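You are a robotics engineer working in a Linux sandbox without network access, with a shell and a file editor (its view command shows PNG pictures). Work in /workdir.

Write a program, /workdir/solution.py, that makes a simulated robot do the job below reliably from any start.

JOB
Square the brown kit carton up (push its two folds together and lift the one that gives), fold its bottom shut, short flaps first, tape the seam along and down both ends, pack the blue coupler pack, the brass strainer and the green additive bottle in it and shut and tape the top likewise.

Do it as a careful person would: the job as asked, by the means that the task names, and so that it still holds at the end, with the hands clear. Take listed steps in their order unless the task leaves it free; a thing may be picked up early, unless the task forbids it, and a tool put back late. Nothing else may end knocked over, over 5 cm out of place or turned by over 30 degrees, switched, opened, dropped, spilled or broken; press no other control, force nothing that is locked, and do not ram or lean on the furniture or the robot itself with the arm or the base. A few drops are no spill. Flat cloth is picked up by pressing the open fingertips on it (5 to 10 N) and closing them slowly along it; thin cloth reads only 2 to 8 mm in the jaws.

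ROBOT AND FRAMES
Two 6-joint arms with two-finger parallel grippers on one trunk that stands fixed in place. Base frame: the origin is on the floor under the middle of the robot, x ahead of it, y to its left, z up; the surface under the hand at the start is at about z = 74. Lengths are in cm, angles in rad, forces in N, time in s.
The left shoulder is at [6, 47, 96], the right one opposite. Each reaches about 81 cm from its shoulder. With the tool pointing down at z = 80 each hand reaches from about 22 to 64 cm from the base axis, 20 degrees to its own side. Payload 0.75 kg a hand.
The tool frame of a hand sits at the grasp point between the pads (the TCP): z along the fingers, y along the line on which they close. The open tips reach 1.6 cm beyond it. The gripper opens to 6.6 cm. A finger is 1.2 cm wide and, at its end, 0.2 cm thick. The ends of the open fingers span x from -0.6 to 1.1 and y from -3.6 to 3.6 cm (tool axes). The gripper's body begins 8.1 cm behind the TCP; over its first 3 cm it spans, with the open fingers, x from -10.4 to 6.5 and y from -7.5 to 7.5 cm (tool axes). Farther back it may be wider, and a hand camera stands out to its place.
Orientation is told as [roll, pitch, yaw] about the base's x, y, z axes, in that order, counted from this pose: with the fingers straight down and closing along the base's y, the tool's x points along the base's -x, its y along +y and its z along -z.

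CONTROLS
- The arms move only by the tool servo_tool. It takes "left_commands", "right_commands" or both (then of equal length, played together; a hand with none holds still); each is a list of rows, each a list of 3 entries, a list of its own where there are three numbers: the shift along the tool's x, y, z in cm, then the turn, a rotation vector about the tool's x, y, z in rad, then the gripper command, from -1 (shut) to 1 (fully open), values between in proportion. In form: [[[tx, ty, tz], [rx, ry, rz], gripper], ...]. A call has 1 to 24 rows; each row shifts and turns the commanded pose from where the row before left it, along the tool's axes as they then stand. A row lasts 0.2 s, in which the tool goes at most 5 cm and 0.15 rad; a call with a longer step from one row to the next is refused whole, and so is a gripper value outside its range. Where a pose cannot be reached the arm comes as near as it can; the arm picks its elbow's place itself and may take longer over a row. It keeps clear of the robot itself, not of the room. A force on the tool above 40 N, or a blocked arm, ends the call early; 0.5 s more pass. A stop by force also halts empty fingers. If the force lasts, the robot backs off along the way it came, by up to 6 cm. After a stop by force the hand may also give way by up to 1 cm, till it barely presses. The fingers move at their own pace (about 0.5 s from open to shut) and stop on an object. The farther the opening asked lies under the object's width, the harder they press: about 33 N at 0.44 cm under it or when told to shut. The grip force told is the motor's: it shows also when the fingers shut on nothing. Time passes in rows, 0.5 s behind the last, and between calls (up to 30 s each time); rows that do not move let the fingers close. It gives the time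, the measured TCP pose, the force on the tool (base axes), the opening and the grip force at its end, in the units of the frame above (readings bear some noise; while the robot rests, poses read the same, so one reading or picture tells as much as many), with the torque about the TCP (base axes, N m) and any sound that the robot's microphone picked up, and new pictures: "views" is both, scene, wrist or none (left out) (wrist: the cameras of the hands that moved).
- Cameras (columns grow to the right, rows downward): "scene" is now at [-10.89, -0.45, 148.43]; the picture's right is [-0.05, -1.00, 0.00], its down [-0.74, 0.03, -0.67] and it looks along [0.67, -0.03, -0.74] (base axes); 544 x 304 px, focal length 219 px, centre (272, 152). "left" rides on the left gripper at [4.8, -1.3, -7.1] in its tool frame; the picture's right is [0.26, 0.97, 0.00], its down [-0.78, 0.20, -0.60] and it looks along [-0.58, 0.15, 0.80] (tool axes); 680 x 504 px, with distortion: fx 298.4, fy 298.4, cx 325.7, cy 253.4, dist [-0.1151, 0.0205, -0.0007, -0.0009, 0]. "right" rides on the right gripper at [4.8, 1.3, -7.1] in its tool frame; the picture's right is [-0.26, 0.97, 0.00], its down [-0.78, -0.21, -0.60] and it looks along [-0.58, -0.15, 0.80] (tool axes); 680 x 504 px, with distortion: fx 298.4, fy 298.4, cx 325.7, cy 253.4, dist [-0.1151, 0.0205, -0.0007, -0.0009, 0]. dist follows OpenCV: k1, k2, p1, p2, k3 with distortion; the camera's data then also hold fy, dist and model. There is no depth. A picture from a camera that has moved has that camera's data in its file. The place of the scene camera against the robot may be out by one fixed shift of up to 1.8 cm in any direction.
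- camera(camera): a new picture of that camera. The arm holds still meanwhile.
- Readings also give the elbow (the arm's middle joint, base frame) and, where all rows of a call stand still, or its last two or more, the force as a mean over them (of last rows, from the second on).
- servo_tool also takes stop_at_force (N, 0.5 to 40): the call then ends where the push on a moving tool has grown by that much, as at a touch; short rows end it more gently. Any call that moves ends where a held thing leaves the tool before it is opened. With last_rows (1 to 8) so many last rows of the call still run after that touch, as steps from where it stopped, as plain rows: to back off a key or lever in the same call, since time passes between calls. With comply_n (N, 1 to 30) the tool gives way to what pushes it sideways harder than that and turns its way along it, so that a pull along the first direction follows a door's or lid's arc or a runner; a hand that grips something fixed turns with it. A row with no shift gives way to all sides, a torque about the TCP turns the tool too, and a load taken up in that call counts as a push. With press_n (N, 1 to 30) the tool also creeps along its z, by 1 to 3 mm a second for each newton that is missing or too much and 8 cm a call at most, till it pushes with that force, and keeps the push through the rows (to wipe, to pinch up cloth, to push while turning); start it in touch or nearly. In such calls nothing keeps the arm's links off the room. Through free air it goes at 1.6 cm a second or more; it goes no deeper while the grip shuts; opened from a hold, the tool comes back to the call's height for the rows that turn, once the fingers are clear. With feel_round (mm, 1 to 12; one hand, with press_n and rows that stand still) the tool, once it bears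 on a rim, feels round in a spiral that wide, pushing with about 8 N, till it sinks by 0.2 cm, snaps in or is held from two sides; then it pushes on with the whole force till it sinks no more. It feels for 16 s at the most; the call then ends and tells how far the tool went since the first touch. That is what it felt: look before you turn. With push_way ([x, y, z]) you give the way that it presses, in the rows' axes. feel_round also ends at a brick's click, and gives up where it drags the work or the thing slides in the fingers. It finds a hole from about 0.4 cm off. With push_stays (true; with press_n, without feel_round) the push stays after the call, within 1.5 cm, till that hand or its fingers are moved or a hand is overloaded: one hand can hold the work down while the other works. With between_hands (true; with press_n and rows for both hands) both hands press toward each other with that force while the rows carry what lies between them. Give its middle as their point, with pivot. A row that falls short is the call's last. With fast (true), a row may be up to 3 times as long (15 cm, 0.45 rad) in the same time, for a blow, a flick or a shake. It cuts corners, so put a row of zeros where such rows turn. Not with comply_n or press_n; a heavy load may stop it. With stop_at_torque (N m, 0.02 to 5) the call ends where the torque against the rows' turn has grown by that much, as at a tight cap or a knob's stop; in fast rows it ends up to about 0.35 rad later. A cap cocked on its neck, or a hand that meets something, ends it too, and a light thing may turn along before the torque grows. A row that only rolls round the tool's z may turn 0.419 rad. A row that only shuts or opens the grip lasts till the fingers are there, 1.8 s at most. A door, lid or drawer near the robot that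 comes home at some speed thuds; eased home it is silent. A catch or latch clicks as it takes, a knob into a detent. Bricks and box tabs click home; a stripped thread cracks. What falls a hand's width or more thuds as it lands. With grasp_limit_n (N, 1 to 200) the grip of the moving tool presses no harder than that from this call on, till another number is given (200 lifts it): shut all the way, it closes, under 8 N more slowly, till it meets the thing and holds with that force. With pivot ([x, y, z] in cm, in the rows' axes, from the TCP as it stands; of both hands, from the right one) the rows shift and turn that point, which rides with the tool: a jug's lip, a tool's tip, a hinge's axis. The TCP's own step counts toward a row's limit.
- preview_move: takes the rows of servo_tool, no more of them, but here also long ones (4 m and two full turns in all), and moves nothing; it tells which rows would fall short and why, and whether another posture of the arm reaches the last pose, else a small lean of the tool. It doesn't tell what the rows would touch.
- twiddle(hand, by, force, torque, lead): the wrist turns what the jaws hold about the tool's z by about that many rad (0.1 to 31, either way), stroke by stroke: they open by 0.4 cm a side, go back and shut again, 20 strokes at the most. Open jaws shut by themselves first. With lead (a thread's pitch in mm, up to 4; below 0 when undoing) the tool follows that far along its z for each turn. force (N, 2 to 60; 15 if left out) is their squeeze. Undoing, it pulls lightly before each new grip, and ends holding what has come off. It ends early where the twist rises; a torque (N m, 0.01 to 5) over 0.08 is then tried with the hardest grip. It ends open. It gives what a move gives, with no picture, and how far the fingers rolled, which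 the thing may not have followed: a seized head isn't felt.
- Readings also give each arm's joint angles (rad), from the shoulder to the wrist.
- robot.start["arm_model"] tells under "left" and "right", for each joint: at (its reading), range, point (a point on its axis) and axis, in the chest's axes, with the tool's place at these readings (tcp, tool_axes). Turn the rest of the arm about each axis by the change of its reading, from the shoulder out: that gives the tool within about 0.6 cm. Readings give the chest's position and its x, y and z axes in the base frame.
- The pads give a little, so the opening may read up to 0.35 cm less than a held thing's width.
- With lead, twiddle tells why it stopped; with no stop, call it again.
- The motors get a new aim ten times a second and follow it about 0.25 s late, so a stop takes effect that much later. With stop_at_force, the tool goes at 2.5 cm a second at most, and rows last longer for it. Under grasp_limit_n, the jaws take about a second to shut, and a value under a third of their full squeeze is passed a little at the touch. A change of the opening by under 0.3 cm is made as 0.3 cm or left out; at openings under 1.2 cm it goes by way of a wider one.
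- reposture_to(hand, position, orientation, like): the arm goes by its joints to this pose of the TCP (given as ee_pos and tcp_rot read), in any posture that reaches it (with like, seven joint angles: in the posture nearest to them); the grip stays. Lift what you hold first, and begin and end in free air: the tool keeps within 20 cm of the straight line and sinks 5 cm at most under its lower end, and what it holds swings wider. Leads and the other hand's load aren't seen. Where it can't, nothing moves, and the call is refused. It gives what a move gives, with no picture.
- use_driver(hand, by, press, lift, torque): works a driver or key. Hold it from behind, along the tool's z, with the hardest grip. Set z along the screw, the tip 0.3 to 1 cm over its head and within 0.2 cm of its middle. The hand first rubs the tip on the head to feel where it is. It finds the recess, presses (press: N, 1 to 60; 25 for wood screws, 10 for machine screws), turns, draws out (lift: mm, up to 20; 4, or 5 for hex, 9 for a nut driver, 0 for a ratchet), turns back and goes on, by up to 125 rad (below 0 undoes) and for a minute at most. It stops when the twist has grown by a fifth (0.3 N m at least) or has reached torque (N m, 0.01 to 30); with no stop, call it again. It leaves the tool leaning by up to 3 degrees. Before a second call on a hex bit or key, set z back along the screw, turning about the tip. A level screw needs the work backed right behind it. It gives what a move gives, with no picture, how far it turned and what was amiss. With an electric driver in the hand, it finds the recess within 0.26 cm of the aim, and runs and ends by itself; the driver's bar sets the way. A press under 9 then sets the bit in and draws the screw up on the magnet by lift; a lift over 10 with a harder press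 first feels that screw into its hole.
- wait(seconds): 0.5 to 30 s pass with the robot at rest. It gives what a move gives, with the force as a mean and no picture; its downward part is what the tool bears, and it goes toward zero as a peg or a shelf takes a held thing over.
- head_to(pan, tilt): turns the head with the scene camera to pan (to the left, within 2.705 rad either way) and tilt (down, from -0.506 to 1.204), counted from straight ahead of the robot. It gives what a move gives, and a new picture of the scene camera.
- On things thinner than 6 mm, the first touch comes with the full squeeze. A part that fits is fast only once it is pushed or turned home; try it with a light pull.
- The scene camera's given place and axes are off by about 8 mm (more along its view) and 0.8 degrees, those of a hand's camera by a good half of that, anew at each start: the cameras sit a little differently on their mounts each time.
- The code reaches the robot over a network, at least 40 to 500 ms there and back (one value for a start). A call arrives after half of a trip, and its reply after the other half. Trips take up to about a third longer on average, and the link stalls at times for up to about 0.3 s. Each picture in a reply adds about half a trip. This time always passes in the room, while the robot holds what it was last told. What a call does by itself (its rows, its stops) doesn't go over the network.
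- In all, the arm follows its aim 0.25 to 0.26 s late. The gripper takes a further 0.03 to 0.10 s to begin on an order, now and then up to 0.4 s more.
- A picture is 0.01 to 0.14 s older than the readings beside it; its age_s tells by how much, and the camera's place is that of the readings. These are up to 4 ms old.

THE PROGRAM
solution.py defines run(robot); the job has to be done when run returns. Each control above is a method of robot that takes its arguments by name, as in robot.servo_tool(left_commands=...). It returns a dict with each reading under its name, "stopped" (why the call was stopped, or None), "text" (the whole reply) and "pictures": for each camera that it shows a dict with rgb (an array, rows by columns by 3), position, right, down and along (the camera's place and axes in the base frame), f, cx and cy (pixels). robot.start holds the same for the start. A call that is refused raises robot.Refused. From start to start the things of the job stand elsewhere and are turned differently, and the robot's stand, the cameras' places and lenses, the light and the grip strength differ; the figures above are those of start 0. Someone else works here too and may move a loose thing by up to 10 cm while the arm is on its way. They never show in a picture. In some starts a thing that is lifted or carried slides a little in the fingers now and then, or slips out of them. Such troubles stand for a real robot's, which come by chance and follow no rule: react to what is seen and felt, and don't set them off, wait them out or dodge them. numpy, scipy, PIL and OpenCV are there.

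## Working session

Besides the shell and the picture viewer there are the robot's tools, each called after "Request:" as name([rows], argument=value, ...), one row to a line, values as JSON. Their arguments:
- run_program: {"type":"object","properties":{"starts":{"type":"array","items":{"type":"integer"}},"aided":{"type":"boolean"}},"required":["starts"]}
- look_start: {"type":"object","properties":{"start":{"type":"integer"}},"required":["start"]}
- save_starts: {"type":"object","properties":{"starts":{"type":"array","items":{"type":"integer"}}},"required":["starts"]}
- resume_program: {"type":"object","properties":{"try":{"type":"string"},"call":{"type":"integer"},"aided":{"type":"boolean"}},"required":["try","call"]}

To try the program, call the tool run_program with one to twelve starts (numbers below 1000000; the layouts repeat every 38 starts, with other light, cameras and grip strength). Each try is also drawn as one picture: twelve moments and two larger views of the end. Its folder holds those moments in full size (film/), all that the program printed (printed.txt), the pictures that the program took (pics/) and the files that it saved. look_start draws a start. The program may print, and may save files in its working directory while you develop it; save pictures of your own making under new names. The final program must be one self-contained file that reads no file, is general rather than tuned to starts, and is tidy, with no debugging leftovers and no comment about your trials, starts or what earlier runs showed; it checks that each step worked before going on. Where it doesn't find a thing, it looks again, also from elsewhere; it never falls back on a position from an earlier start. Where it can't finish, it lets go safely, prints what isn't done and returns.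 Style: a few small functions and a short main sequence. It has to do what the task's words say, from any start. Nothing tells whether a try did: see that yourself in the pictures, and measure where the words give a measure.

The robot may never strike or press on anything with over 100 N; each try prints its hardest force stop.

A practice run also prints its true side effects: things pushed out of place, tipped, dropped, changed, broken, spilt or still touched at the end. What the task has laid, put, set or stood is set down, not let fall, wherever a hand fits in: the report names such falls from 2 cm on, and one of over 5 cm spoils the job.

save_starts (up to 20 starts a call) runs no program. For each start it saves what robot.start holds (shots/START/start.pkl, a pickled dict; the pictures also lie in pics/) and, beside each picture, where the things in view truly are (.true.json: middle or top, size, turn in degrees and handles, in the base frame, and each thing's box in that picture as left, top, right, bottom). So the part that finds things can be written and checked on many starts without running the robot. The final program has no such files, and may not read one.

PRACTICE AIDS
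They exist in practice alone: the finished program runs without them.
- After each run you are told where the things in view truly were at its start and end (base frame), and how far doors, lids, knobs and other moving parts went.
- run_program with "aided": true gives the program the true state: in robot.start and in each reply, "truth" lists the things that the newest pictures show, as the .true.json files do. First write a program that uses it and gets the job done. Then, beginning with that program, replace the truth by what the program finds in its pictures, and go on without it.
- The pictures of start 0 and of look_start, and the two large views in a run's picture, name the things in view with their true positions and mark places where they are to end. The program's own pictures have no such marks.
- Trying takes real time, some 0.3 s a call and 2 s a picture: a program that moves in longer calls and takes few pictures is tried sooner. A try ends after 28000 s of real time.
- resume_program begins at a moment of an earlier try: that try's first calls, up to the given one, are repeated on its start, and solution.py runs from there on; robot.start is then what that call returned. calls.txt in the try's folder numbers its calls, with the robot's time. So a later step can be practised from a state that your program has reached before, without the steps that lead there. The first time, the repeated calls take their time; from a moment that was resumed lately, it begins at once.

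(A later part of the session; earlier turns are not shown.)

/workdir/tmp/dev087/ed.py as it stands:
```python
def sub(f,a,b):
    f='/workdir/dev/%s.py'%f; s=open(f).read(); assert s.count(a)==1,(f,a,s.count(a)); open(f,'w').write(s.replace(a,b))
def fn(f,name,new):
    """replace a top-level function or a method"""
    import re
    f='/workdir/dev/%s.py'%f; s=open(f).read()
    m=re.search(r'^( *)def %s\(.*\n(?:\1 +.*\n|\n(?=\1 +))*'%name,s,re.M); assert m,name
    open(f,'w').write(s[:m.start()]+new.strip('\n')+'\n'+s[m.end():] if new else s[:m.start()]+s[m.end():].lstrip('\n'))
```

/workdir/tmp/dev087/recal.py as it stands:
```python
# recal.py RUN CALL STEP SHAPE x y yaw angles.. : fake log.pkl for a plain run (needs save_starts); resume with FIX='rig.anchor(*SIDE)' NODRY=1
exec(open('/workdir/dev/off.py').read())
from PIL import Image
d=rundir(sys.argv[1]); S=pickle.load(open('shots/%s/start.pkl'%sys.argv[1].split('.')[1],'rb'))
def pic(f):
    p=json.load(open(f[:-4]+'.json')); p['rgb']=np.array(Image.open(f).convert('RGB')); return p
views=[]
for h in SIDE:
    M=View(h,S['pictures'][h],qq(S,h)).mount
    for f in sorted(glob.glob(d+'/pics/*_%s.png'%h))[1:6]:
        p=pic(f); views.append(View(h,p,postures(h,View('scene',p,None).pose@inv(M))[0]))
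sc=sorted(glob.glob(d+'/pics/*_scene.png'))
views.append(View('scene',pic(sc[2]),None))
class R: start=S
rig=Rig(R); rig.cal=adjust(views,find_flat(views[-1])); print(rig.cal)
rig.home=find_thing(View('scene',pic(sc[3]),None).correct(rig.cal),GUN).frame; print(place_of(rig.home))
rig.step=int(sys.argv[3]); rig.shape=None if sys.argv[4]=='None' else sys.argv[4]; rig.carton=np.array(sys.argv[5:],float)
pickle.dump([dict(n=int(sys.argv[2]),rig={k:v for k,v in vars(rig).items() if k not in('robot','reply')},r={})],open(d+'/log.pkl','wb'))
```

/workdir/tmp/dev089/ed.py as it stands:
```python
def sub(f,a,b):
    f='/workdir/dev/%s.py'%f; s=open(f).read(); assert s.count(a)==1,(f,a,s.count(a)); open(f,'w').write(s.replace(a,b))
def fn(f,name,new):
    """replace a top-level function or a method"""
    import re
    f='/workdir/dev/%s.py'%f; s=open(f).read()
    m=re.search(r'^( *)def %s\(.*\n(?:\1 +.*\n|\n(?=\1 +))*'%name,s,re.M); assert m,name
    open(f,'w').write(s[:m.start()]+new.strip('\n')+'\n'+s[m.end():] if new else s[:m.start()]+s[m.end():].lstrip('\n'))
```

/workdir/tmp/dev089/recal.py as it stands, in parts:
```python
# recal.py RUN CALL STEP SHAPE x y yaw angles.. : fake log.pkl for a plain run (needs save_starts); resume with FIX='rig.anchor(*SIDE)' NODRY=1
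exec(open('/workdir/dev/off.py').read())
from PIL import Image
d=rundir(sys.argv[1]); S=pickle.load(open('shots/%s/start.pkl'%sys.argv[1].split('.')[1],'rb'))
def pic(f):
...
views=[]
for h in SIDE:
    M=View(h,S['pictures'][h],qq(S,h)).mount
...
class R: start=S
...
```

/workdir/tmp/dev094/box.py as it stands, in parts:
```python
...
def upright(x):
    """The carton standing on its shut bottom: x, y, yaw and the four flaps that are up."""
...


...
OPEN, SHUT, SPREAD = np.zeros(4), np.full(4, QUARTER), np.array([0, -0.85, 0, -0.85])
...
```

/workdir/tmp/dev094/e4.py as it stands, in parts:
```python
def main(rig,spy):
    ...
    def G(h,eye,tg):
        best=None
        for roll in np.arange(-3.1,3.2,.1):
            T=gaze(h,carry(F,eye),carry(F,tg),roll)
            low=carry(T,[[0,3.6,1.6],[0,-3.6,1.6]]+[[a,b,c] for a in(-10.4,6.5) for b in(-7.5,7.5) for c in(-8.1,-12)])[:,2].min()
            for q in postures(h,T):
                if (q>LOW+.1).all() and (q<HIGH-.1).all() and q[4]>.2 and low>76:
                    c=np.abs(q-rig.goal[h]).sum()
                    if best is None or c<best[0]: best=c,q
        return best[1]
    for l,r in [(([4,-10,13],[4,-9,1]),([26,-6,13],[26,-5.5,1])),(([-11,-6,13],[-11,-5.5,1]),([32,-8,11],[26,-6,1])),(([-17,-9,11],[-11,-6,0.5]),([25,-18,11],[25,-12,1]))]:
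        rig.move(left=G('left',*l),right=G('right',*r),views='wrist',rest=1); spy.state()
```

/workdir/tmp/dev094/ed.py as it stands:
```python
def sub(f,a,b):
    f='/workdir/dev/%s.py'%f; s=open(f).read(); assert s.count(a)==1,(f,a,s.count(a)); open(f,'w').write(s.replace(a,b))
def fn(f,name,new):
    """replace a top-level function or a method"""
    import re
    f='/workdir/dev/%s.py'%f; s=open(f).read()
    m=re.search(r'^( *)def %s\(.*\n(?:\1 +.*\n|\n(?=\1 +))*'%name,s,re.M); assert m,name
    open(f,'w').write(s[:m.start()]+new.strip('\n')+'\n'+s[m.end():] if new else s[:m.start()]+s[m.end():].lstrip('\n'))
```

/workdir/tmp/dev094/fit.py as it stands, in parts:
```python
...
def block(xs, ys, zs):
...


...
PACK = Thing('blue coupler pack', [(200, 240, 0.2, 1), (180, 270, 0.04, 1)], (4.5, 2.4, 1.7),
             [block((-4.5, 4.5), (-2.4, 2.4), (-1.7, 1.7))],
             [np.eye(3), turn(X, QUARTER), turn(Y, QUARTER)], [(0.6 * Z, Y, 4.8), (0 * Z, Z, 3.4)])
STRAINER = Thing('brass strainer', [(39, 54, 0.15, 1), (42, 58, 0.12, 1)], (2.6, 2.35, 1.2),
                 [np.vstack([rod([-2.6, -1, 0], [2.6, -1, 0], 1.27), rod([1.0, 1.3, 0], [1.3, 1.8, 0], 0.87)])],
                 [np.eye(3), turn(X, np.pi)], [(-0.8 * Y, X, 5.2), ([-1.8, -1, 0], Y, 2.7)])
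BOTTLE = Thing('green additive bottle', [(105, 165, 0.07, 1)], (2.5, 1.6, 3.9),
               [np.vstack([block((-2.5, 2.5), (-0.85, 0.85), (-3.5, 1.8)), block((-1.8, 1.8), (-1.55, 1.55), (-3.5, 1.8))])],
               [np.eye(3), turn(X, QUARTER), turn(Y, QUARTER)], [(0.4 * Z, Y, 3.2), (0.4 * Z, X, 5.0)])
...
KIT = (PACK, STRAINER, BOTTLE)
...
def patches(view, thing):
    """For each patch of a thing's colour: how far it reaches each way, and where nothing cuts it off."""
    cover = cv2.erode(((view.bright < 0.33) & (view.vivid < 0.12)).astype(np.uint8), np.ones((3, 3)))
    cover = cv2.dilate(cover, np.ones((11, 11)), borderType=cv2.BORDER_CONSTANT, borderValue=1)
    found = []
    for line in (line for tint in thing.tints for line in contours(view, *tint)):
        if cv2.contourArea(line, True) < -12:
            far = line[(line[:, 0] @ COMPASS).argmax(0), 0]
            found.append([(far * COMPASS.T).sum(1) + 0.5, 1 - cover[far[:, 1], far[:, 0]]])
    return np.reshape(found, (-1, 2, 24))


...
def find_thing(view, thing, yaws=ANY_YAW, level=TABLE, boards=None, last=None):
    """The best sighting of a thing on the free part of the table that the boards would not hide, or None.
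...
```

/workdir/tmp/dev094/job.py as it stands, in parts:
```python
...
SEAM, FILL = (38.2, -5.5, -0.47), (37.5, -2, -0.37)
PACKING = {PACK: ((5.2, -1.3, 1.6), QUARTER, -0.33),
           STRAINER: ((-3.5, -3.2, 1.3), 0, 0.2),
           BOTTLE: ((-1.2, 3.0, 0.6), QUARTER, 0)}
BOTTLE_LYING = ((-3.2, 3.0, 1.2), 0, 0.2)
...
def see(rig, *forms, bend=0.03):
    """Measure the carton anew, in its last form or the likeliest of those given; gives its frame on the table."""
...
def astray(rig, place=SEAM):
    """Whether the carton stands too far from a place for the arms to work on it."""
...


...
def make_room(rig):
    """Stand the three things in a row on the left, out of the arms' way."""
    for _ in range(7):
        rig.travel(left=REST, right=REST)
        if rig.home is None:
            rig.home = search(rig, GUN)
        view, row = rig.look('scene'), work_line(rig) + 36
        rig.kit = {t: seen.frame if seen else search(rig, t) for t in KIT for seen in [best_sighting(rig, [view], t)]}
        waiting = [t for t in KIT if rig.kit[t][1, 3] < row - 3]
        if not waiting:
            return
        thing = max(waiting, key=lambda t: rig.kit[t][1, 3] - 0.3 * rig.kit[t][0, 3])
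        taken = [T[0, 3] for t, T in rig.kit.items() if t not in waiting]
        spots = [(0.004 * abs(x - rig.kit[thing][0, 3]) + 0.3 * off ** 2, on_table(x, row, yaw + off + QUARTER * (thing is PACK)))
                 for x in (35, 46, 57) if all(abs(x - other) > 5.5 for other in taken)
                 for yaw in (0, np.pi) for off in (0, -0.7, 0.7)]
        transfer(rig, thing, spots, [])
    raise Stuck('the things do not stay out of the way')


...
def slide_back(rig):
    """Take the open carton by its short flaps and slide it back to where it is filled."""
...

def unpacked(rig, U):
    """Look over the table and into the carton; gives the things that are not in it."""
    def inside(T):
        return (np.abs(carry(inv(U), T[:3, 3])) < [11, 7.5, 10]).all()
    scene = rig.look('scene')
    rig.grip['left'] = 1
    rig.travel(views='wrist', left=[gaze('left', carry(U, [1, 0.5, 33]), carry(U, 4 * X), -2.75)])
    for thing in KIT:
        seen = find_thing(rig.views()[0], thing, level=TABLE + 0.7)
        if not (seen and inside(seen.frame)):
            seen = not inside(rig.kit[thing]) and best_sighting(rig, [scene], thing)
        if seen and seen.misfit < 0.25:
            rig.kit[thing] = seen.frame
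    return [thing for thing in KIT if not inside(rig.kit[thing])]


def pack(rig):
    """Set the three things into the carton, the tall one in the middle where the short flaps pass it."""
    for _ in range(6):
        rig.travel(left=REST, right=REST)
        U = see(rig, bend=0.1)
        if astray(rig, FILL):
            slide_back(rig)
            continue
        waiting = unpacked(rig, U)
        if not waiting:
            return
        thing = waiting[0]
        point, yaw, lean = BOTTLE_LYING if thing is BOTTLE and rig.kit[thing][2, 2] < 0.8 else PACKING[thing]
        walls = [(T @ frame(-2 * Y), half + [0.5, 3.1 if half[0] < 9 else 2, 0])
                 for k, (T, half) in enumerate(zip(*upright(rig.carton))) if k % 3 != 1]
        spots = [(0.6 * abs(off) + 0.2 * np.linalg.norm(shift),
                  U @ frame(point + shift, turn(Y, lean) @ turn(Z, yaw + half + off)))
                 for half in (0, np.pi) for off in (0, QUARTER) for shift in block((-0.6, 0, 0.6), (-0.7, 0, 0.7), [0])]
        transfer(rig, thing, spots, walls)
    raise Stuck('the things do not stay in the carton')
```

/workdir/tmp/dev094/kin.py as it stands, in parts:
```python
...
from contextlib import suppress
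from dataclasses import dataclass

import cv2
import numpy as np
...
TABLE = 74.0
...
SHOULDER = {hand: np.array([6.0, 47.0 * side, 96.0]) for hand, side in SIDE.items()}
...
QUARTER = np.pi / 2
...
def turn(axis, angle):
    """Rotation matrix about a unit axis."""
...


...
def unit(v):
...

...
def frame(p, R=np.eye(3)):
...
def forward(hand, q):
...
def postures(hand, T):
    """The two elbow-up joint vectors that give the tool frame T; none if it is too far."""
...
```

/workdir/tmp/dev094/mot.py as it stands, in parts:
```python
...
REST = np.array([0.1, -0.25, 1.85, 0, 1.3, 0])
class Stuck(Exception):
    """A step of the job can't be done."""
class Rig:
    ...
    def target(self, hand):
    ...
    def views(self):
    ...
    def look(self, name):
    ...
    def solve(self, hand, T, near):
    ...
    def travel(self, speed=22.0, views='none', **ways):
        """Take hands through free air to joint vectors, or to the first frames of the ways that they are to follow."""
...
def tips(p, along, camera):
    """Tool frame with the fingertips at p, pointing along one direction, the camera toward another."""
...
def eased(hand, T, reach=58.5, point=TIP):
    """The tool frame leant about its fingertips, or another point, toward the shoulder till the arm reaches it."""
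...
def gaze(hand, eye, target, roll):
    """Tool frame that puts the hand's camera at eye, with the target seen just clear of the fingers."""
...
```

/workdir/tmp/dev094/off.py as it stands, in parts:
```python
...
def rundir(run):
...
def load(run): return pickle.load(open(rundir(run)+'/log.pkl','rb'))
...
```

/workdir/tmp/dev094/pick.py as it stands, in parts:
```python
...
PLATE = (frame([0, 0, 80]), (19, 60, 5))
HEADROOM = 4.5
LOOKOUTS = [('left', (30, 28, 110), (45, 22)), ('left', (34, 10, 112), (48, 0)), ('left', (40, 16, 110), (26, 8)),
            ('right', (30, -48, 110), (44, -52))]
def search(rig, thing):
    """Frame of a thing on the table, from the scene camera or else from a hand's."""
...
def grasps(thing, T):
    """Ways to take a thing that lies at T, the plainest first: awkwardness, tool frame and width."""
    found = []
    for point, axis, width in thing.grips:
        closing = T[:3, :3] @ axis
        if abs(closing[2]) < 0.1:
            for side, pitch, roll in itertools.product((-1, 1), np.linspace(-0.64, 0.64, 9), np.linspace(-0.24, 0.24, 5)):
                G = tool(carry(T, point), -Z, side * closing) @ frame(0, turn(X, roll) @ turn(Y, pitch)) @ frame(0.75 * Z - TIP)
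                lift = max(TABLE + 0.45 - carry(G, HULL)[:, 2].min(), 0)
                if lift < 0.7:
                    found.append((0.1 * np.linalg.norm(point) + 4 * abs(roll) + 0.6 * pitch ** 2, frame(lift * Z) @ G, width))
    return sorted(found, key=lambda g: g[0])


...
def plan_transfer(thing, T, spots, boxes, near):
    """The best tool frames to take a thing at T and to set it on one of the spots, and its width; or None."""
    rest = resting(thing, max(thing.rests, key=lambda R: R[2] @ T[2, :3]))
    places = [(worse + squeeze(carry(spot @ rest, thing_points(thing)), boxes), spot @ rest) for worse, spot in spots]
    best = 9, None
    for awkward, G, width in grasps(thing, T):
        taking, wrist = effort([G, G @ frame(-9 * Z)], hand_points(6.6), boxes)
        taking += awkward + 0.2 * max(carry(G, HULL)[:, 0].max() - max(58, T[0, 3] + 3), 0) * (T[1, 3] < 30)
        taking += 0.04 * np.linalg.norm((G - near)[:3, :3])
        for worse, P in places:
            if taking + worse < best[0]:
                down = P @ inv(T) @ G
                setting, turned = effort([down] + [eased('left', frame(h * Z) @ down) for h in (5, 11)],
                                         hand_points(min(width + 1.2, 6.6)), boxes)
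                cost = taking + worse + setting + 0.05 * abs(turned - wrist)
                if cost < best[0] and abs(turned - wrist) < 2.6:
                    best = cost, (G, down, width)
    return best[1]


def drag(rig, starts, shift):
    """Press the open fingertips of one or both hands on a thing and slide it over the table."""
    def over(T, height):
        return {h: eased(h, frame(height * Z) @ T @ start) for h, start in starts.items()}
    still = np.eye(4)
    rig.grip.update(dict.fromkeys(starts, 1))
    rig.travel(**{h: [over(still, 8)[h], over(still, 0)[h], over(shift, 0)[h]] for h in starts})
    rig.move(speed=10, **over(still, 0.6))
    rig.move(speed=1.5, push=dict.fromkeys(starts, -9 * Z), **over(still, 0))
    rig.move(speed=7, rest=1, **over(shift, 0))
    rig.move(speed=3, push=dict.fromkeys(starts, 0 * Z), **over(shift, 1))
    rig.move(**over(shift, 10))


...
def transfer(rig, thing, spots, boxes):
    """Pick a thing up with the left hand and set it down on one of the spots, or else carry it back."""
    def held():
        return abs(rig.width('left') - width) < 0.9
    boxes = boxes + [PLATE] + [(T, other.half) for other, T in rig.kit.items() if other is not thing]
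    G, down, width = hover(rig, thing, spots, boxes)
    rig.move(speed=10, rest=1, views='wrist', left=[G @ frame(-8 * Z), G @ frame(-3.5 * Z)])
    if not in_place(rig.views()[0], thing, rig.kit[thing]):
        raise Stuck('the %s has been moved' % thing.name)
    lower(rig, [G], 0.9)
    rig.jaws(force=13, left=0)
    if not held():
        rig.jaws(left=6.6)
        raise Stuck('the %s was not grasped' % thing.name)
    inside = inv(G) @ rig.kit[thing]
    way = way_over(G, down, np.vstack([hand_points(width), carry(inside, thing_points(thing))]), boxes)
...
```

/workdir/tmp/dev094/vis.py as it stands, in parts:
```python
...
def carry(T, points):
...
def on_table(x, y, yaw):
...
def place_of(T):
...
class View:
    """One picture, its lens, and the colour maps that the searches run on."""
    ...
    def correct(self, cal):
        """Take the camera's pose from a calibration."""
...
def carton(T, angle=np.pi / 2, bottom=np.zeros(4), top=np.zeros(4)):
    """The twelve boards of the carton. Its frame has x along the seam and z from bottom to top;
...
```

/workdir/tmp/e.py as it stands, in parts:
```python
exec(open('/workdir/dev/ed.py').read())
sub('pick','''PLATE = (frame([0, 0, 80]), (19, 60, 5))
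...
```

View /workdir/tmp/a.png

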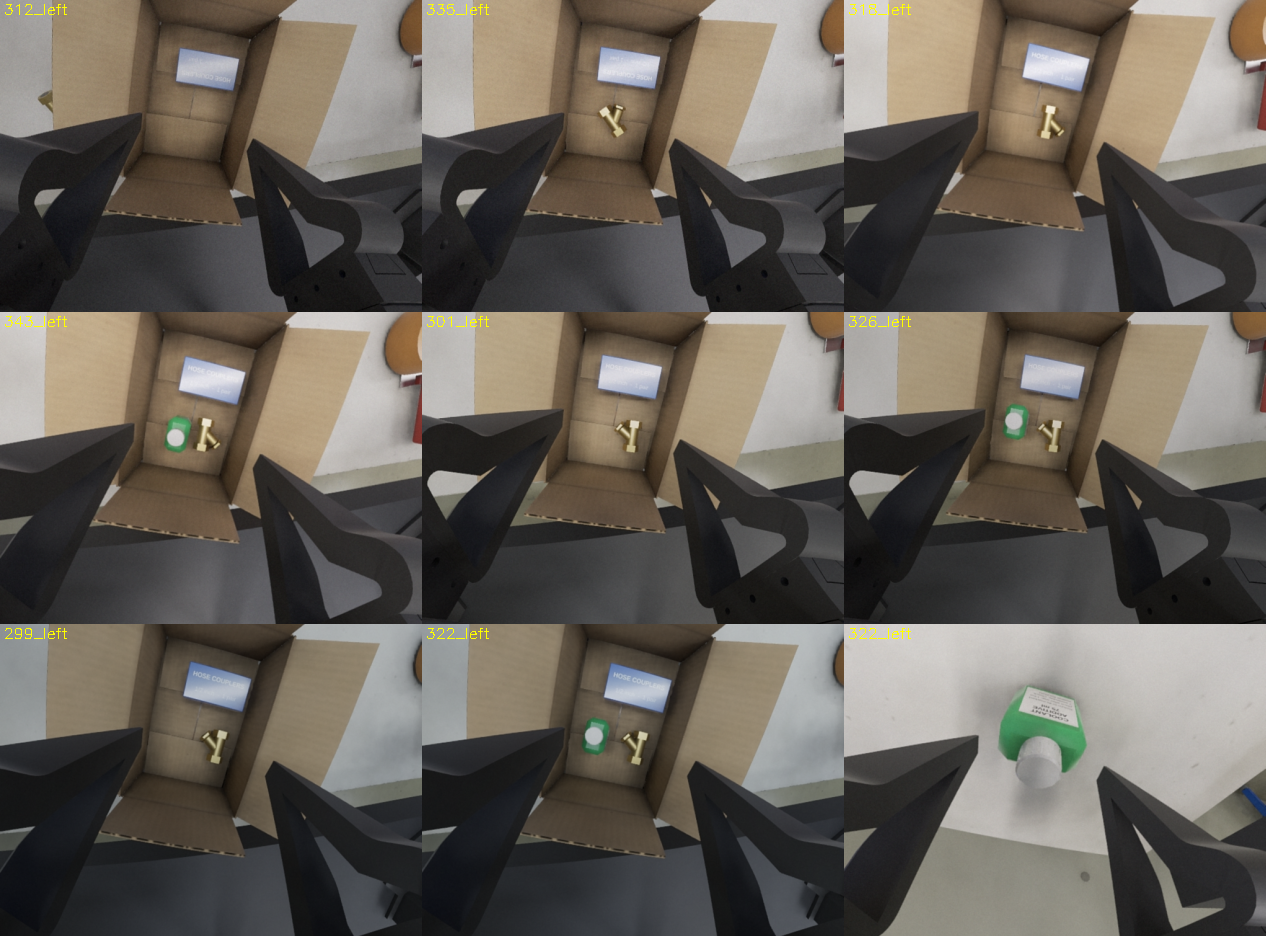

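```bash
cd /workdir && python dev/recal.py 94.288 290 7 upright 37.5 -2 -0.37 0 -0.85 0 -0.85 >/dev/null && python dev/recal.py 94.289 290 7 upright 37.5 -2 -0.37 0 -0.85 0 -0.85 > /dev/null && python dev/recal.py 94.287 290 7 upright 37.5 -2 -0.37 0 -0.85 0 -0.85 >/dev/null; cat > tmp/x1.py <<'E'
exec(open('/workdir/dev/off.py').read())
from PIL import Image
def pic(f):
    p=json.load(open(f[:-4]+'.json')); p['rgb']=np.array(Image.open(f).convert('RGB')); return p
for run in ('94.288','94.289'):
    d=rundir(run); cal=load(run)[0]['rig']['cal']; last=None
    for f in sorted(glob.glob(d+'/pics/*_scene.png')):
        n=int(os.path.basename(f)[:3])
        if n<320 and (n>255 or 20<n<90):
            s=find_thing(View('scene',pic(f),None).correct(cal),BOTTLE,last=last)
            if s: last=s.frame; print(run,n,'%.2f'%s.misfit,s.frame[:3,3],'up %.2f'%s.frame[2,2])
E
python tmp/x1.py
```

```text
94.288 40 0.23 [50.1   9.29 77.9 ] up 1.00
94.288 60 0.20 [50.15  9.34 77.9 ] up 1.00
94.288 78 0.20 [50.15  9.34 77.9 ] up 1.00
94.288 261 0.30 [45.93 41.46 77.9 ] up 1.00
94.288 265 0.23 [45.62 41.82 76.5 ] up 0.00
94.288 269 0.18 [45.62 41.82 76.5 ] up 0.00
94.288 272 0.22 [45.61 41.83 76.5 ] up 0.00
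94.288 273 0.21 [45.62 41.82 76.5 ] up 0.00
94.288 294 0.20 [45.62 41.82 76.5 ] up 0.00
94.288 295 0.23 [45.61 41.82 76.5 ] up 0.00
94.288 306 0.29 [45.36 41.61 76.5 ] up 0.00
94.288 315 0.23 [45.61 41.82 76.5 ] up 0.00
94.288 316 0.23 [45.6  41.83 76.5 ] up 0.00
94.289 36 0.26 [34.97 40.67 76.5 ] up 0.00
94.289 55 0.25 [35.02 40.66 76.5 ] up 0.00
94.289 75 0.27 [34.96 40.67 76.5 ] up 0.00
94.289 77 0.25 [34.97 40.66 76.5 ] up 0.00
94.289 78 0.25 [35.   40.69 76.5 ] up 0.00
94.289 88 0.27 [34.97 40.67 76.5 ] up 0.00
94.289 89 0.25 [34.98 40.66 76.5 ] up 0.00
94.289 264 0.26 [34.96 40.67 76.5 ] up 0.00
94.289 275 0.26 [34.96 40.68 76.5 ] up 0.00
94.289 276 0.25 [34.96 40.71 76.5 ] up 0.00
94.289 288 0.26 [34.96 40.72 76.5 ] up 0.00
94.289 298 0.26 [34.96 40.67 76.5 ] up 0.00
94.289 299 0.26 [34.96 40.68 76.5 ] up 0.00
```

```bash
cd /workdir
cat > tmp/p1.py <<'E'
exec(open('/workdir/dev/ed.py').read())
fn('pick','best_sighting','''
def packed(rig, thing):
    """Whether a thing was in the carton when it was last seen or set down."""
    return rig.shape is upright and (np.abs(carry(inv(on_table(*rig.carton[:3])), rig.kit[thing][:3, 3])) < [11, 7.5, 10]).all()


def best_sighting(rig, views, thing):
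    boards, level = rig.shape and rig.shape(rig.carton), FLOOR if thing in rig.kit and packed(rig, thing) else TABLE
    sightings = (find_thing(view, thing, level=level, boards=boards, last=rig.kit.get(thing)) for view in views)
    return min(filter(None, sightings), key=lambda s: s.misfit, default=None)
''')
sub('pick','HEADROOM = 4.5\n','HEADROOM, FLOOR = 4.5, TABLE + 0.7\n')
sub('pick',"    found = []\n    for point, axis, width in thing.grips:","    found, ground = [], T[2, 3] - np.abs(T[2, :3]) @ thing.half\n    for point, axis, width in thing.grips:")
sub('pick',"lift = max(TABLE + 0.45 - carry","lift = max(ground + 0.45 - carry")
sub('pick','''    """The best tool frames to take a thing at T and to set it on one of the spots, and its width; or None."""''',
 '''    """The cost of the best way to take a thing at T and to set it on one of the spots for it,
    and that way (the two tool frames and the thing's width) or None."""''')
sub('pick',"for worse, spot in spots]\n    best = 9, None","for worse, spot in spots(T)]\n    places.sort(key=lambda place: place[0])\n    best = 9, None")
sub('pick',"    return best[1]\n\n\ndef drag","    return best\n\n\ndef drag")
E
python tmp/p1.py && cat > tmp/x2.py <<'E'
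exec(open('/workdir/dev/off.py').read())
rng=np.random.default_rng(int(sys.argv[1]))
x=np.r_[FILL,SPREAD]; U=on_table(*FILL)
walls = [(T @ frame(-2 * Y), half + [0.5, 3.1 if half[0] < 9 else 2, 0]) for k, (T, half) in enumerate(zip(*upright(x))) if k % 3 != 1]
def spots_in(U,thing,T):
    point, yaw, lean = BOTTLE_LYING if thing is BOTTLE and T[2, 2] < 0.8 else PACKING[thing]
    return [(0.6 * abs(off) + 0.2 * np.linalg.norm(shift), U @ frame(point + shift, turn(Y, lean) @ turn(Z, yaw + half + off)))
            for half in (0, np.pi) for off in (0, QUARTER) for shift in block((-0.6, 0, 0.6), np.arange(-11,12)*0.7, [0]) if abs(point[1]+shift[1])<5]
def plan(thing,kit):
    t=time.time()
    c,p=plan_transfer(thing,kit[thing],lambda T:spots_in(U,thing,T),walls+[PLATE]+[(T,o.half) for o,T in kit.items() if o is not thing],forward('left',REST))
    return '%.1f %s (%.1fs)'%(c,p and place_of(inv(U)@p[1]@inv(p[0])@kit[thing]).round(1),time.time()-t)
inside=lambda t,x,y,a: U@frame([x,y,.7+t.half[2]],turn(Z,a))
out={PACK:on_table(35,36,QUARTER)@frame(1.7*Z),STRAINER:on_table(46,36,0)@frame(1.2*Z),BOTTLE:on_table(57,36,0)@frame(3.9*Z)}
print('nominal',plan(PACK,out),plan(STRAINER,{**out,PACK:inside(PACK,4.2,-1.4,QUARTER)}),plan(BOTTLE,{**out,PACK:inside(PACK,4.2,-1.4,QUARTER),STRAINER:inside(STRAINER,-3.5,-3,0)}))
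for k in range(14):
    if sys.argv[1]=='1':
        p=(rng.uniform(-6,-1),rng.uniform(-4.5,4.5),rng.uniform(-3,3)) if k else (-3.55,-1.08,.8)
        kit={**out,PACK:inside(PACK,4.2,-1.4,QUARTER),STRAINER:inside(STRAINER,*p)}
        print(np.round(p,1),'bottle',plan(BOTTLE,kit),'| reset',plan(STRAINER,kit),flush=True)
    else:
        p=(rng.uniform(-5,6),rng.uniform(-2.5,2.5),rng.uniform(-3,3))
        kit={**out,PACK:inside(PACK,*p)}
        print(np.round(p,1),'strainer',plan(STRAINER,kit),'bottle',plan(BOTTLE,kit),'| reset',plan(PACK,kit),flush=True)
E
(python tmp/x2.py 1 > tmp/o1.txt & python tmp/x2.py 2 > tmp/o2.txt; wait); cat tmp/o1.txt tmp/o2.txt
```

```text
nominal 1.5 [ 4.6 -0.6  1.6] (2.6s) 2.2 [-3.9 -2.5  0. ] (13.0s) 1.3 [-1.2  3.   1.6] (0.9s)
[-3.6 -1.1  0.8] bottle 2.3 [-0.6  4.4  1.6] (0.3s) | reset 5.2 [-3.3 -1.8  1.6] (0.5s)
[-3.4  4.1 -2.1] bottle 2.6 [-1.2 -3.3 -1.6] (2.1s) | reset 9.0 None (0.1s)
[-1.3 -1.7 -0.5] bottle 2.3 [-0.6  4.4  1.6] (0.6s) | reset 6.3 [-3.3 -0.4  0. ] (0.2s)
[-1.9 -0.8  0.3] bottle 2.9 [-1.8  4.4 -0. ] (0.3s) | reset 8.6 [-3.3 -0.4  0. ] (0.4s)
[-5.9  2.3  0.2] bottle 1.9 [-0.6  0.9  1.6] (1.4s) | reset 9.0 None (0.1s)
[-4.4  2.6 -1.2] bottle 2.6 [-1.2 -3.3 -1.6] (1.9s) | reset 9.0 None (0.1s)
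[-3.7 -3.3 -0.6] bottle 1.2 [-1.2  3.   1.6] (1.1s) | reset 5.9 [-3.9 -3.2  0. ] (0.4s)
[-5.  -2.1  1.5] bottle 1.7 [-1.2  3.7  1.6] (0.9s) | reset 9.0 None (0.1s)
[-4.6 -0.1  2.9] bottle 3.0 [-0.6  4.4  1.6] (0.6s) | reset 9.0 None (0.2s)
[-1.2  2.   0.2] bottle 3.2 [-1.2 -4.   1.6] (1.4s) | reset 9.0 None (0.2s)
[-4.6 -3.1  2.8] bottle 1.2 [-1.2  3.   1.6] (1.0s) | reset 7.4 [-3.9 -3.2  3.1] (0.8s)
[-3.4 -3.5  0.7] bottle 1.5 [-1.8  3.7  1.6] (1.0s) | reset 9.0 None (0.1s)
[-2.1  1.   2.5] bottle 4.9 [-1.8 -4.7 -0. ] (1.5s) | reset 6.1 [-3.3  1.   1.6] (0.7s)
[-5.8  0.3 -0.2] bottle 2.1 [-0.6  0.2  1.6] (1.5s) | reset 9.0 None (0.1s)
nominal 1.5 [ 4.6 -0.6  1.6] (2.6s) 2.2 [-3.9 -2.5  0. ] (13.1s) 1.3 [-1.2  3.   1.6] (1.0s)
[-2.1 -1.   1.9] strainer 9.0 None (0.1s) bottle 9.0 None (0.1s) | reset 3.5 [ 4.  -1.3  1.6] (0.2s)
[-4.   0.5  1.4] strainer 9.0 None (0.1s) bottle 7.2 [-0.6 -4.7 -1.6] (0.9s) | reset 9.0 None (0.1s)
[-2.9 -2.2 -1.4] strainer 9.0 None (0.4s) bottle 3.5 [-1.2  4.4 -0. ] (0.2s) | reset 4.8 [ 4.  -1.3 -1.6] (0.2s)
[ 2.2  0.3 -2.1] strainer 6.5 [-3.3  3.1  0. ] (5.7s) bottle 2.3 [-1.8  4.4  1.6] (0.3s) | reset 2.8 [ 4.  -1.3  1.6] (0.2s)
[-0.2  0.8 -0.5] strainer 5.0 [-2.7 -4.6  0. ] (3.2s) bottle 4.4 [-1.8 -4.7 -1.6] (1.0s) | reset 4.8 [4.  0.8 1.6] (0.2s)
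[2.  2.3 1.1] strainer 4.1 [-2.7 -4.6  0. ] (3.6s) bottle 3.9 [-1.2 -4.7 -1.6] (0.9s) | reset 4.1 [4.6 2.2 1.6] (0.1s)
[-0.7 -1.6 -0.9] strainer 9.0 None (0.1s) bottle 6.1 [-1.2  4.4 -0. ] (0.2s) | reset 2.1 [ 4.6 -0.6 -1.6] (0.1s)
[0.6 2.  1.7] strainer 9.0 None (3.5s) bottle 4.2 [-0.6 -4.7 -0. ] (0.4s) | reset 4.9 [4.6 0.8 1.6] (0.3s)
[-1.5  2.1 -0.2] strainer 2.3 [-2.7 -3.9  0. ] (3.1s) bottle 2.4 [-0.6 -4.  -1.6] (0.6s) | reset 6.1 [ 4.  -1.3  1.6] (0.2s)
[ 2.6 -2.  -2.4] strainer 3.8 [-3.3  2.4  0. ] (6.8s) bottle 0.9 [-1.2  3.   1.6] (0.4s) | reset 6.2 [ 4.6 -2.7  3.1] (0.4s)
[-2.8  1.9  1.1] strainer 8.5 [-3.9 -4.6 -0. ] (0.4s) bottle 4.8 [-1.2 -4.7 -0. ] (0.4s) | reset 8.8 [4.  1.5 1.6] (0.2s)
[ 4.3  0.7 -0.6] strainer 1.7 [-3.3 -3.2  0. ] (4.1s) bottle 2.1 [-0.6 -4.  -1.6] (0.7s) | reset 5.6 [ 4.6 -2.  -1.6] (0.1s)
[0.7 0.5 2.2] strainer 9.0 None (4.4s) bottle 7.1 [-1.8 -4.7 -1.6] (0.6s) | reset 4.1 [ 4.   0.8 -1.6] (0.1s)
[-0.2  2.   0.7] strainer 4.6 [-2.7 -4.6  0. ] (0.4s) bottle 4.0 [-0.6 -4.7 -0. ] (0.4s) | reset 4.0 [ 4.6 -2.  -1.6] (0.1s)
```

```bash
cd /workdir && cat > tmp/p2.py <<'E'
exec(open('/workdir/dev/ed.py').read())
sub('pick',"    places.sort(key=lambda place: place[0])\n    best = 9, None","    best, places = (9, None), sorted(places, key=lambda place: place[0])[:48]")
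sub('pick','def drag(rig, starts, shift):\n    """Press the open fingertips of one','def drag(rig, starts, shift, grip=1):\n    """Press the fingertips of one')
sub('pick','rig.grip.update(dict.fromkeys(starts, 1))','rig.grip.update(dict.fromkeys(starts, grip))')
fn('pick','hover','''
def plan_for(rig, thing, spots, boxes):
    return plan_transfer(thing, rig.kit[thing], spots, obstacles(rig, thing, boxes), rig.target('left'))


def obstacles(rig, thing, boxes):
    return boxes + [PLATE] + [(T, other.half) for other, T in rig.kit.items() if other is not thing]


def hover(rig, thing, spots, boxes):
    """Hold the left hand over a thing till its own camera sees it where the plan has it."""
    deep = packed(rig, thing)
    fresh, searched = False, deep
    for _ in range(7):
        T, plan = rig.kit[thing], plan_for(rig, thing, spots, boxes)[1]
        if plan is None and deep:
            break
        if plan is None:
            toward = unit((SHOULDER['left'] - T[:3, 3]) * [1, 1, 0])
            drag(rig, {'left': tips(T[:3, 3] + (T[2, 3] - TABLE) * Z, -Z, toward)}, frame(7 * toward), grip=-0.5)
            rig.kit[thing], fresh, searched = frame(7 * toward) @ T, False, False
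            continue
        above = eased('left', frame(14 * Z) @ plan[0]) if deep else plan[0] @ frame(-9 * Z)
        if fresh and np.linalg.norm((above - rig.target('left'))[:3] * [5, 5, 5, 1]) < 3:
            return plan
        rig.grip['left'] = 1
        rig.travel(views='wrist', left=rig.solve('left', above, postures('left', above)[0]))
        fresh = best_sighting(rig, rig.views(), thing)
        if fresh:
            rig.kit[thing] = fresh.frame
        elif searched:
            return plan
        else:
            rig.travel(left=REST)
            rig.kit[thing], searched = search(rig, thing), True
    raise Stuck('the hand finds no way to the %s' % thing.name)
''')
sub('pick',"""    boxes = boxes + [PLATE] + [(T, other.half) for other, T in rig.kit.items() if other is not thing]
    G, down, width = hover(rig, thing, spots, boxes)
""","""    G, down, width = hover(rig, thing, spots, boxes)
    boxes = obstacles(rig, thing, boxes)
""")
sub('job',"transfer(rig, thing, spots, [])","transfer(rig, thing, lambda _: spots, [])")
fn('job','unpacked','''
def unpacked(rig, U):
    """Look over the table and into the carton; gives the things that are not in it."""
    scene = rig.look('scene')
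    rig.grip['left'] = 1
    rig.travel(views='wrist', left=[gaze('left', carry(U, [1, 0.5, 33]), carry(U, 4 * X), -2.75)])
    for thing in KIT:
        seen = find_thing(rig.views()[0], thing, level=FLOOR)
        if not (seen and within(rig, seen.frame)):
            seen = not within(rig, rig.kit[thing]) and best_sighting(rig, [scene], thing)
        if seen and seen.misfit < 0.25:
            rig.kit[thing] = seen.frame
    return [thing for thing in KIT if not within(rig, rig.kit[thing])]


def spots_in(U, thing, T):
    """Places on the carton's floor for a thing that rests as at T, each with how much worse than its own it is.
    The standing bottle is kept in the middle, where the short flaps pass it."""
    standing = thing is BOTTLE and T[2, 2] > 0.8
    point, yaw, lean = BOTTLE_LYING if thing is BOTTLE and not standing else PACKING[thing]
    shifts = block(0.6 * np.arange(-18, 19), 0.7 * np.arange(-11, 12), [0])
    shifts = shifts[(np.abs(point + shifts) < [1.9 if standing else 6, 5, 9]).all(1)]
    return [(0.6 * off + 0.2 * np.linalg.norm(shift), U @ frame(point + shift, turn(Y, lean) @ turn(Z, yaw + half + off)))
            for half in (0, np.pi) for off in (0, QUARTER) for shift in shifts]
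''')
fn('job','pack','''
def pack(rig):
    """Set the three things into the carton; one that has fallen into the way of the next is set aside first."""
    for _ in range(7):
        rig.travel(left=REST, right=REST)
        U = see(rig, bend=0.1)
        if astray(rig, FILL):
            slide_back(rig)
            continue
        waiting = unpacked(rig, U)
        if not waiting:
            return
        walls = [(T @ frame(-2 * Y), half + [0.5, 3.1 if half[0] < 9 else 2, 0])
                 for k, (T, half) in enumerate(zip(*upright(rig.carton))) if k % 3 != 1]
        thing = waiting[0]
        fallen = [t for t in KIT[:KIT.index(thing)] if abs(place_of(inv(U) @ rig.kit[t])[0]) < 2.5]
        if fallen:
            thing = min([thing] + fallen, key=lambda t: plan_for(rig, t, partial(spots_in, U, t), walls)[0])
        transfer(rig, thing, partial(spots_in, U, thing), walls)
    raise Stuck('the things do not stay in the carton')
''')
fn('pick','packed','''
def within(rig, T):
    """Whether a thing at T is in the standing carton."""
    return rig.shape is upright and (np.abs(carry(inv(on_table(*rig.carton[:3])), T[:3, 3])) < [11, 7.5, 10]).all()
''')
sub('pick',"FLOOR if thing in rig.kit and packed(rig, thing) else TABLE","FLOOR if thing in rig.kit and within(rig, rig.kit[thing]) else TABLE")
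sub('pick',"deep = packed(rig, thing)","deep = within(rig, rig.kit[thing])")
sub('kin',"from dataclasses import dataclass\n","from dataclasses import dataclass\nfrom functools import partial\n")
E
python tmp/p2.py && cat > tmp/x2.py <<'E'
exec(open('/workdir/dev/off.py').read())
rng=np.random.default_rng(int(sys.argv[1]))
x=np.r_[FILL,SPREAD]; U=on_table(*FILL)
walls = [(T @ frame(-2 * Y), half + [0.5, 3.1 if half[0] < 9 else 2, 0]) for k, (T, half) in enumerate(zip(*upright(x))) if k % 3 != 1]
inside=lambda t,x,y,a: U@frame([x,y,.7+t.half[2]],turn(Z,a))
def plan(thing,kit):
    t=time.time()
    c,p=plan_transfer(thing,kit[thing],partial(spots_in,U,thing),walls+[PLATE]+[(T,o.half) for o,T in kit.items() if o is not thing],forward('left',REST))
    return c,p and place_of(inv(U)@p[1]@inv(p[0])@kit[thing]),time.time()-t
out={PACK:on_table(35,36,QUARTER)@frame(1.7*Z),STRAINER:on_table(46,36,0)@frame(1.2*Z),BOTTLE:on_table(57,36,0)@frame(3.9*Z)}
def play(kit,done):
    s=''
    for _ in range(5):
        w=[t for t in KIT if t not in done]
        if not w: return s
        c=[w[0]]+[t for t in KIT[:KIT.index(w[0])] if abs(place_of(inv(U)@kit[t])[0])<2.5]
        P={t:plan(t,kit) for t in c}; t=min(c,key=lambda t:P[t][0]); cost,p,dt=P[t]
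        if p is None: return s+' NONE '+t.name
        s+=' | %s %.1f %s %.0fs'%(t.name.split()[-1],cost,p.round(1),dt); kit[t]=inside(t,*p); done=done+[t]
    return s+' LOOP'
print('nominal',play(dict(out),[]))
for k in range(14):
    if sys.argv[1]=='1':
        p=(rng.uniform(-6,-1),rng.uniform(-4.5,4.5),rng.uniform(-3,3)) if k else (-3.55,-1.08,.8)
        print(np.round(p,1),play({**out,PACK:inside(PACK,4.2,-1.4,QUARTER),STRAINER:inside(STRAINER,*p)},[PACK,STRAINER]),flush=True)
    else:
        p=(rng.uniform(-5,6),rng.uniform(-2.5,2.5),rng.uniform(-3,3))
        print(np.round(p,1),play({**out,PACK:inside(PACK,*p)},[PACK]),flush=True)
E
(python tmp/x2.py 1 > tmp/o1.txt & python tmp/x2.py 2 > tmp/o2.txt; wait); cat tmp/o1.txt tmp/o2.txt
```

```text
nominal  | pack 1.5 [ 3.4 -1.3  1.6] 3s | strainer 3.6 [-5.1 -3.2 -0. ] 7s | bottle 1.7 [-1.8  3.   1.6] 1s
[-3.6 -1.1  0.8]  | bottle 2.3 [-0.6  4.4  1.6] 0s
[-3.4  4.1 -2.1]  | bottle 2.6 [-1.2 -3.3 -1.6] 2s
[-1.3 -1.7 -0.5]  | bottle 2.3 [-0.6  4.4  1.6] 1s
[-1.9 -0.8  0.3]  | bottle 2.9 [-1.8  4.4 -0. ] 0s
[-5.9  2.3  0.2]  | bottle 1.9 [-0.6  0.9  1.6] 1s
[-4.4  2.6 -1.2]  | bottle 2.6 [-1.2 -3.3 -1.6] 2s
[-3.7 -3.3 -0.6]  | bottle 1.2 [-1.2  3.   1.6] 1s
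[-5.  -2.1  1.5]  | bottle 1.7 [-1.2  3.7  1.6] 1s
[-4.6 -0.1  2.9]  | bottle 3.0 [-0.6  4.4  1.6] 1s
[-1.2  2.   0.2]  | bottle 3.2 [-1.2 -4.   1.6] 1s
[-4.6 -3.1  2.8]  | bottle 1.2 [-1.2  3.   1.6] 1s
[-3.4 -3.5  0.7]  | bottle 1.5 [-1.8  3.7  1.6] 1s
[-2.1  1.   2.5]  | bottle 4.9 [-1.8 -4.7 -0. ] 2s
[-5.8  0.3 -0.2]  | bottle 2.1 [-0.6  0.2  1.6] 1s
nominal  | pack 1.5 [ 3.4 -1.3  1.6] 3s | strainer 3.6 [-5.1 -3.2 -0. ] 7s | bottle 1.7 [-1.8  3.   1.6] 1s
[-2.1 -1.   1.9]  | pack 2.9 [ 3.4 -1.3  1.6] 0s | strainer 3.6 [-5.1 -3.2 -0. ] 7s | bottle 1.7 [-1.8  3.   1.6] 1s
[-4.   0.5  1.4]  | strainer 6.5 [ 2.1 -3.9 -0. ] 14s | bottle 2.5 [ 1.8  2.3 -1.6] 2s
[-2.9 -2.2 -1.4]  | strainer 6.5 [3.3 1.7 0. ] 13s | bottle 5.0 [-1.8  4.4 -0. ] 0s
[ 2.2  0.3 -2.1]  | pack 2.2 [ 3.4 -1.3  1.6] 0s | strainer 3.6 [-5.1 -3.2 -0. ] 7s | bottle 1.7 [-1.8  3.   1.6] 1s
[-0.2  0.8 -0.5]  | pack 4.4 [3.4 0.8 1.6] 0s | strainer 3.6 [-5.1 -3.2 -0. ] 7s | bottle 1.7 [-1.8  3.   1.6] 1s
[2.  2.3 1.1]  | strainer 4.1 [-2.7 -4.6  0. ] 7s | pack 4.4 [ 4.  -2.  -1.6] 0s | bottle 1.2 [-1.8  3.   1.6] 1s
[-0.7 -1.6 -0.9]  | pack 2.0 [ 3.4 -1.3 -1.6] 0s | strainer 3.6 [-5.1 -3.2 -0. ] 7s | bottle 1.7 [-1.8  3.   1.6] 1s
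[0.6 2.  1.7]  | pack 4.9 [4.6 0.8 1.6] 0s | strainer 1.9 [-4.5 -2.5 -0. ] 7s | bottle 1.2 [-1.2  3.7  1.6] 1s
[-1.5  2.1 -0.2]  | strainer 1.8 [-1.5 -3.9  0. ] 3s | strainer 2.4 [-1.5 -3.9  0. ] 0s | strainer 2.4 [-1.5 -3.9  0. ] 0s | strainer 2.4 [-1.5 -3.9  0. ] 0s | strainer 2.4 [-1.5 -3.9  0. ] 0s LOOP
[ 2.6 -2.  -2.4]  | strainer 3.8 [-3.3  2.4  0. ] 5s | bottle 3.1 [1.2 4.4 1.6] 0s
[-2.8  1.9  1.1]  | strainer 6.6 [ 2.1 -3.9 -0. ] 15s NONE green additive bottle
[ 4.3  0.7 -0.6]  | strainer 1.7 [-3.3 -3.2  0. ] 6s | bottle 3.9 [ 1.2 -4.  -1.6] 1s
[0.7 0.5 2.2]  | pack 3.7 [ 3.4  0.8 -1.6] 0s | strainer 3.6 [-5.1 -3.2 -0. ] 7s | bottle 1.7 [-1.8  3.   1.6] 1s
[-0.2  2.   0.7]  | pack 4.0 [ 4.6 -2.  -1.6] 0s | strainer 1.9 [-4.5 -2.5 -0. ] 7s | bottle 1.2 [-1.2  3.7  1.6] 1s
```

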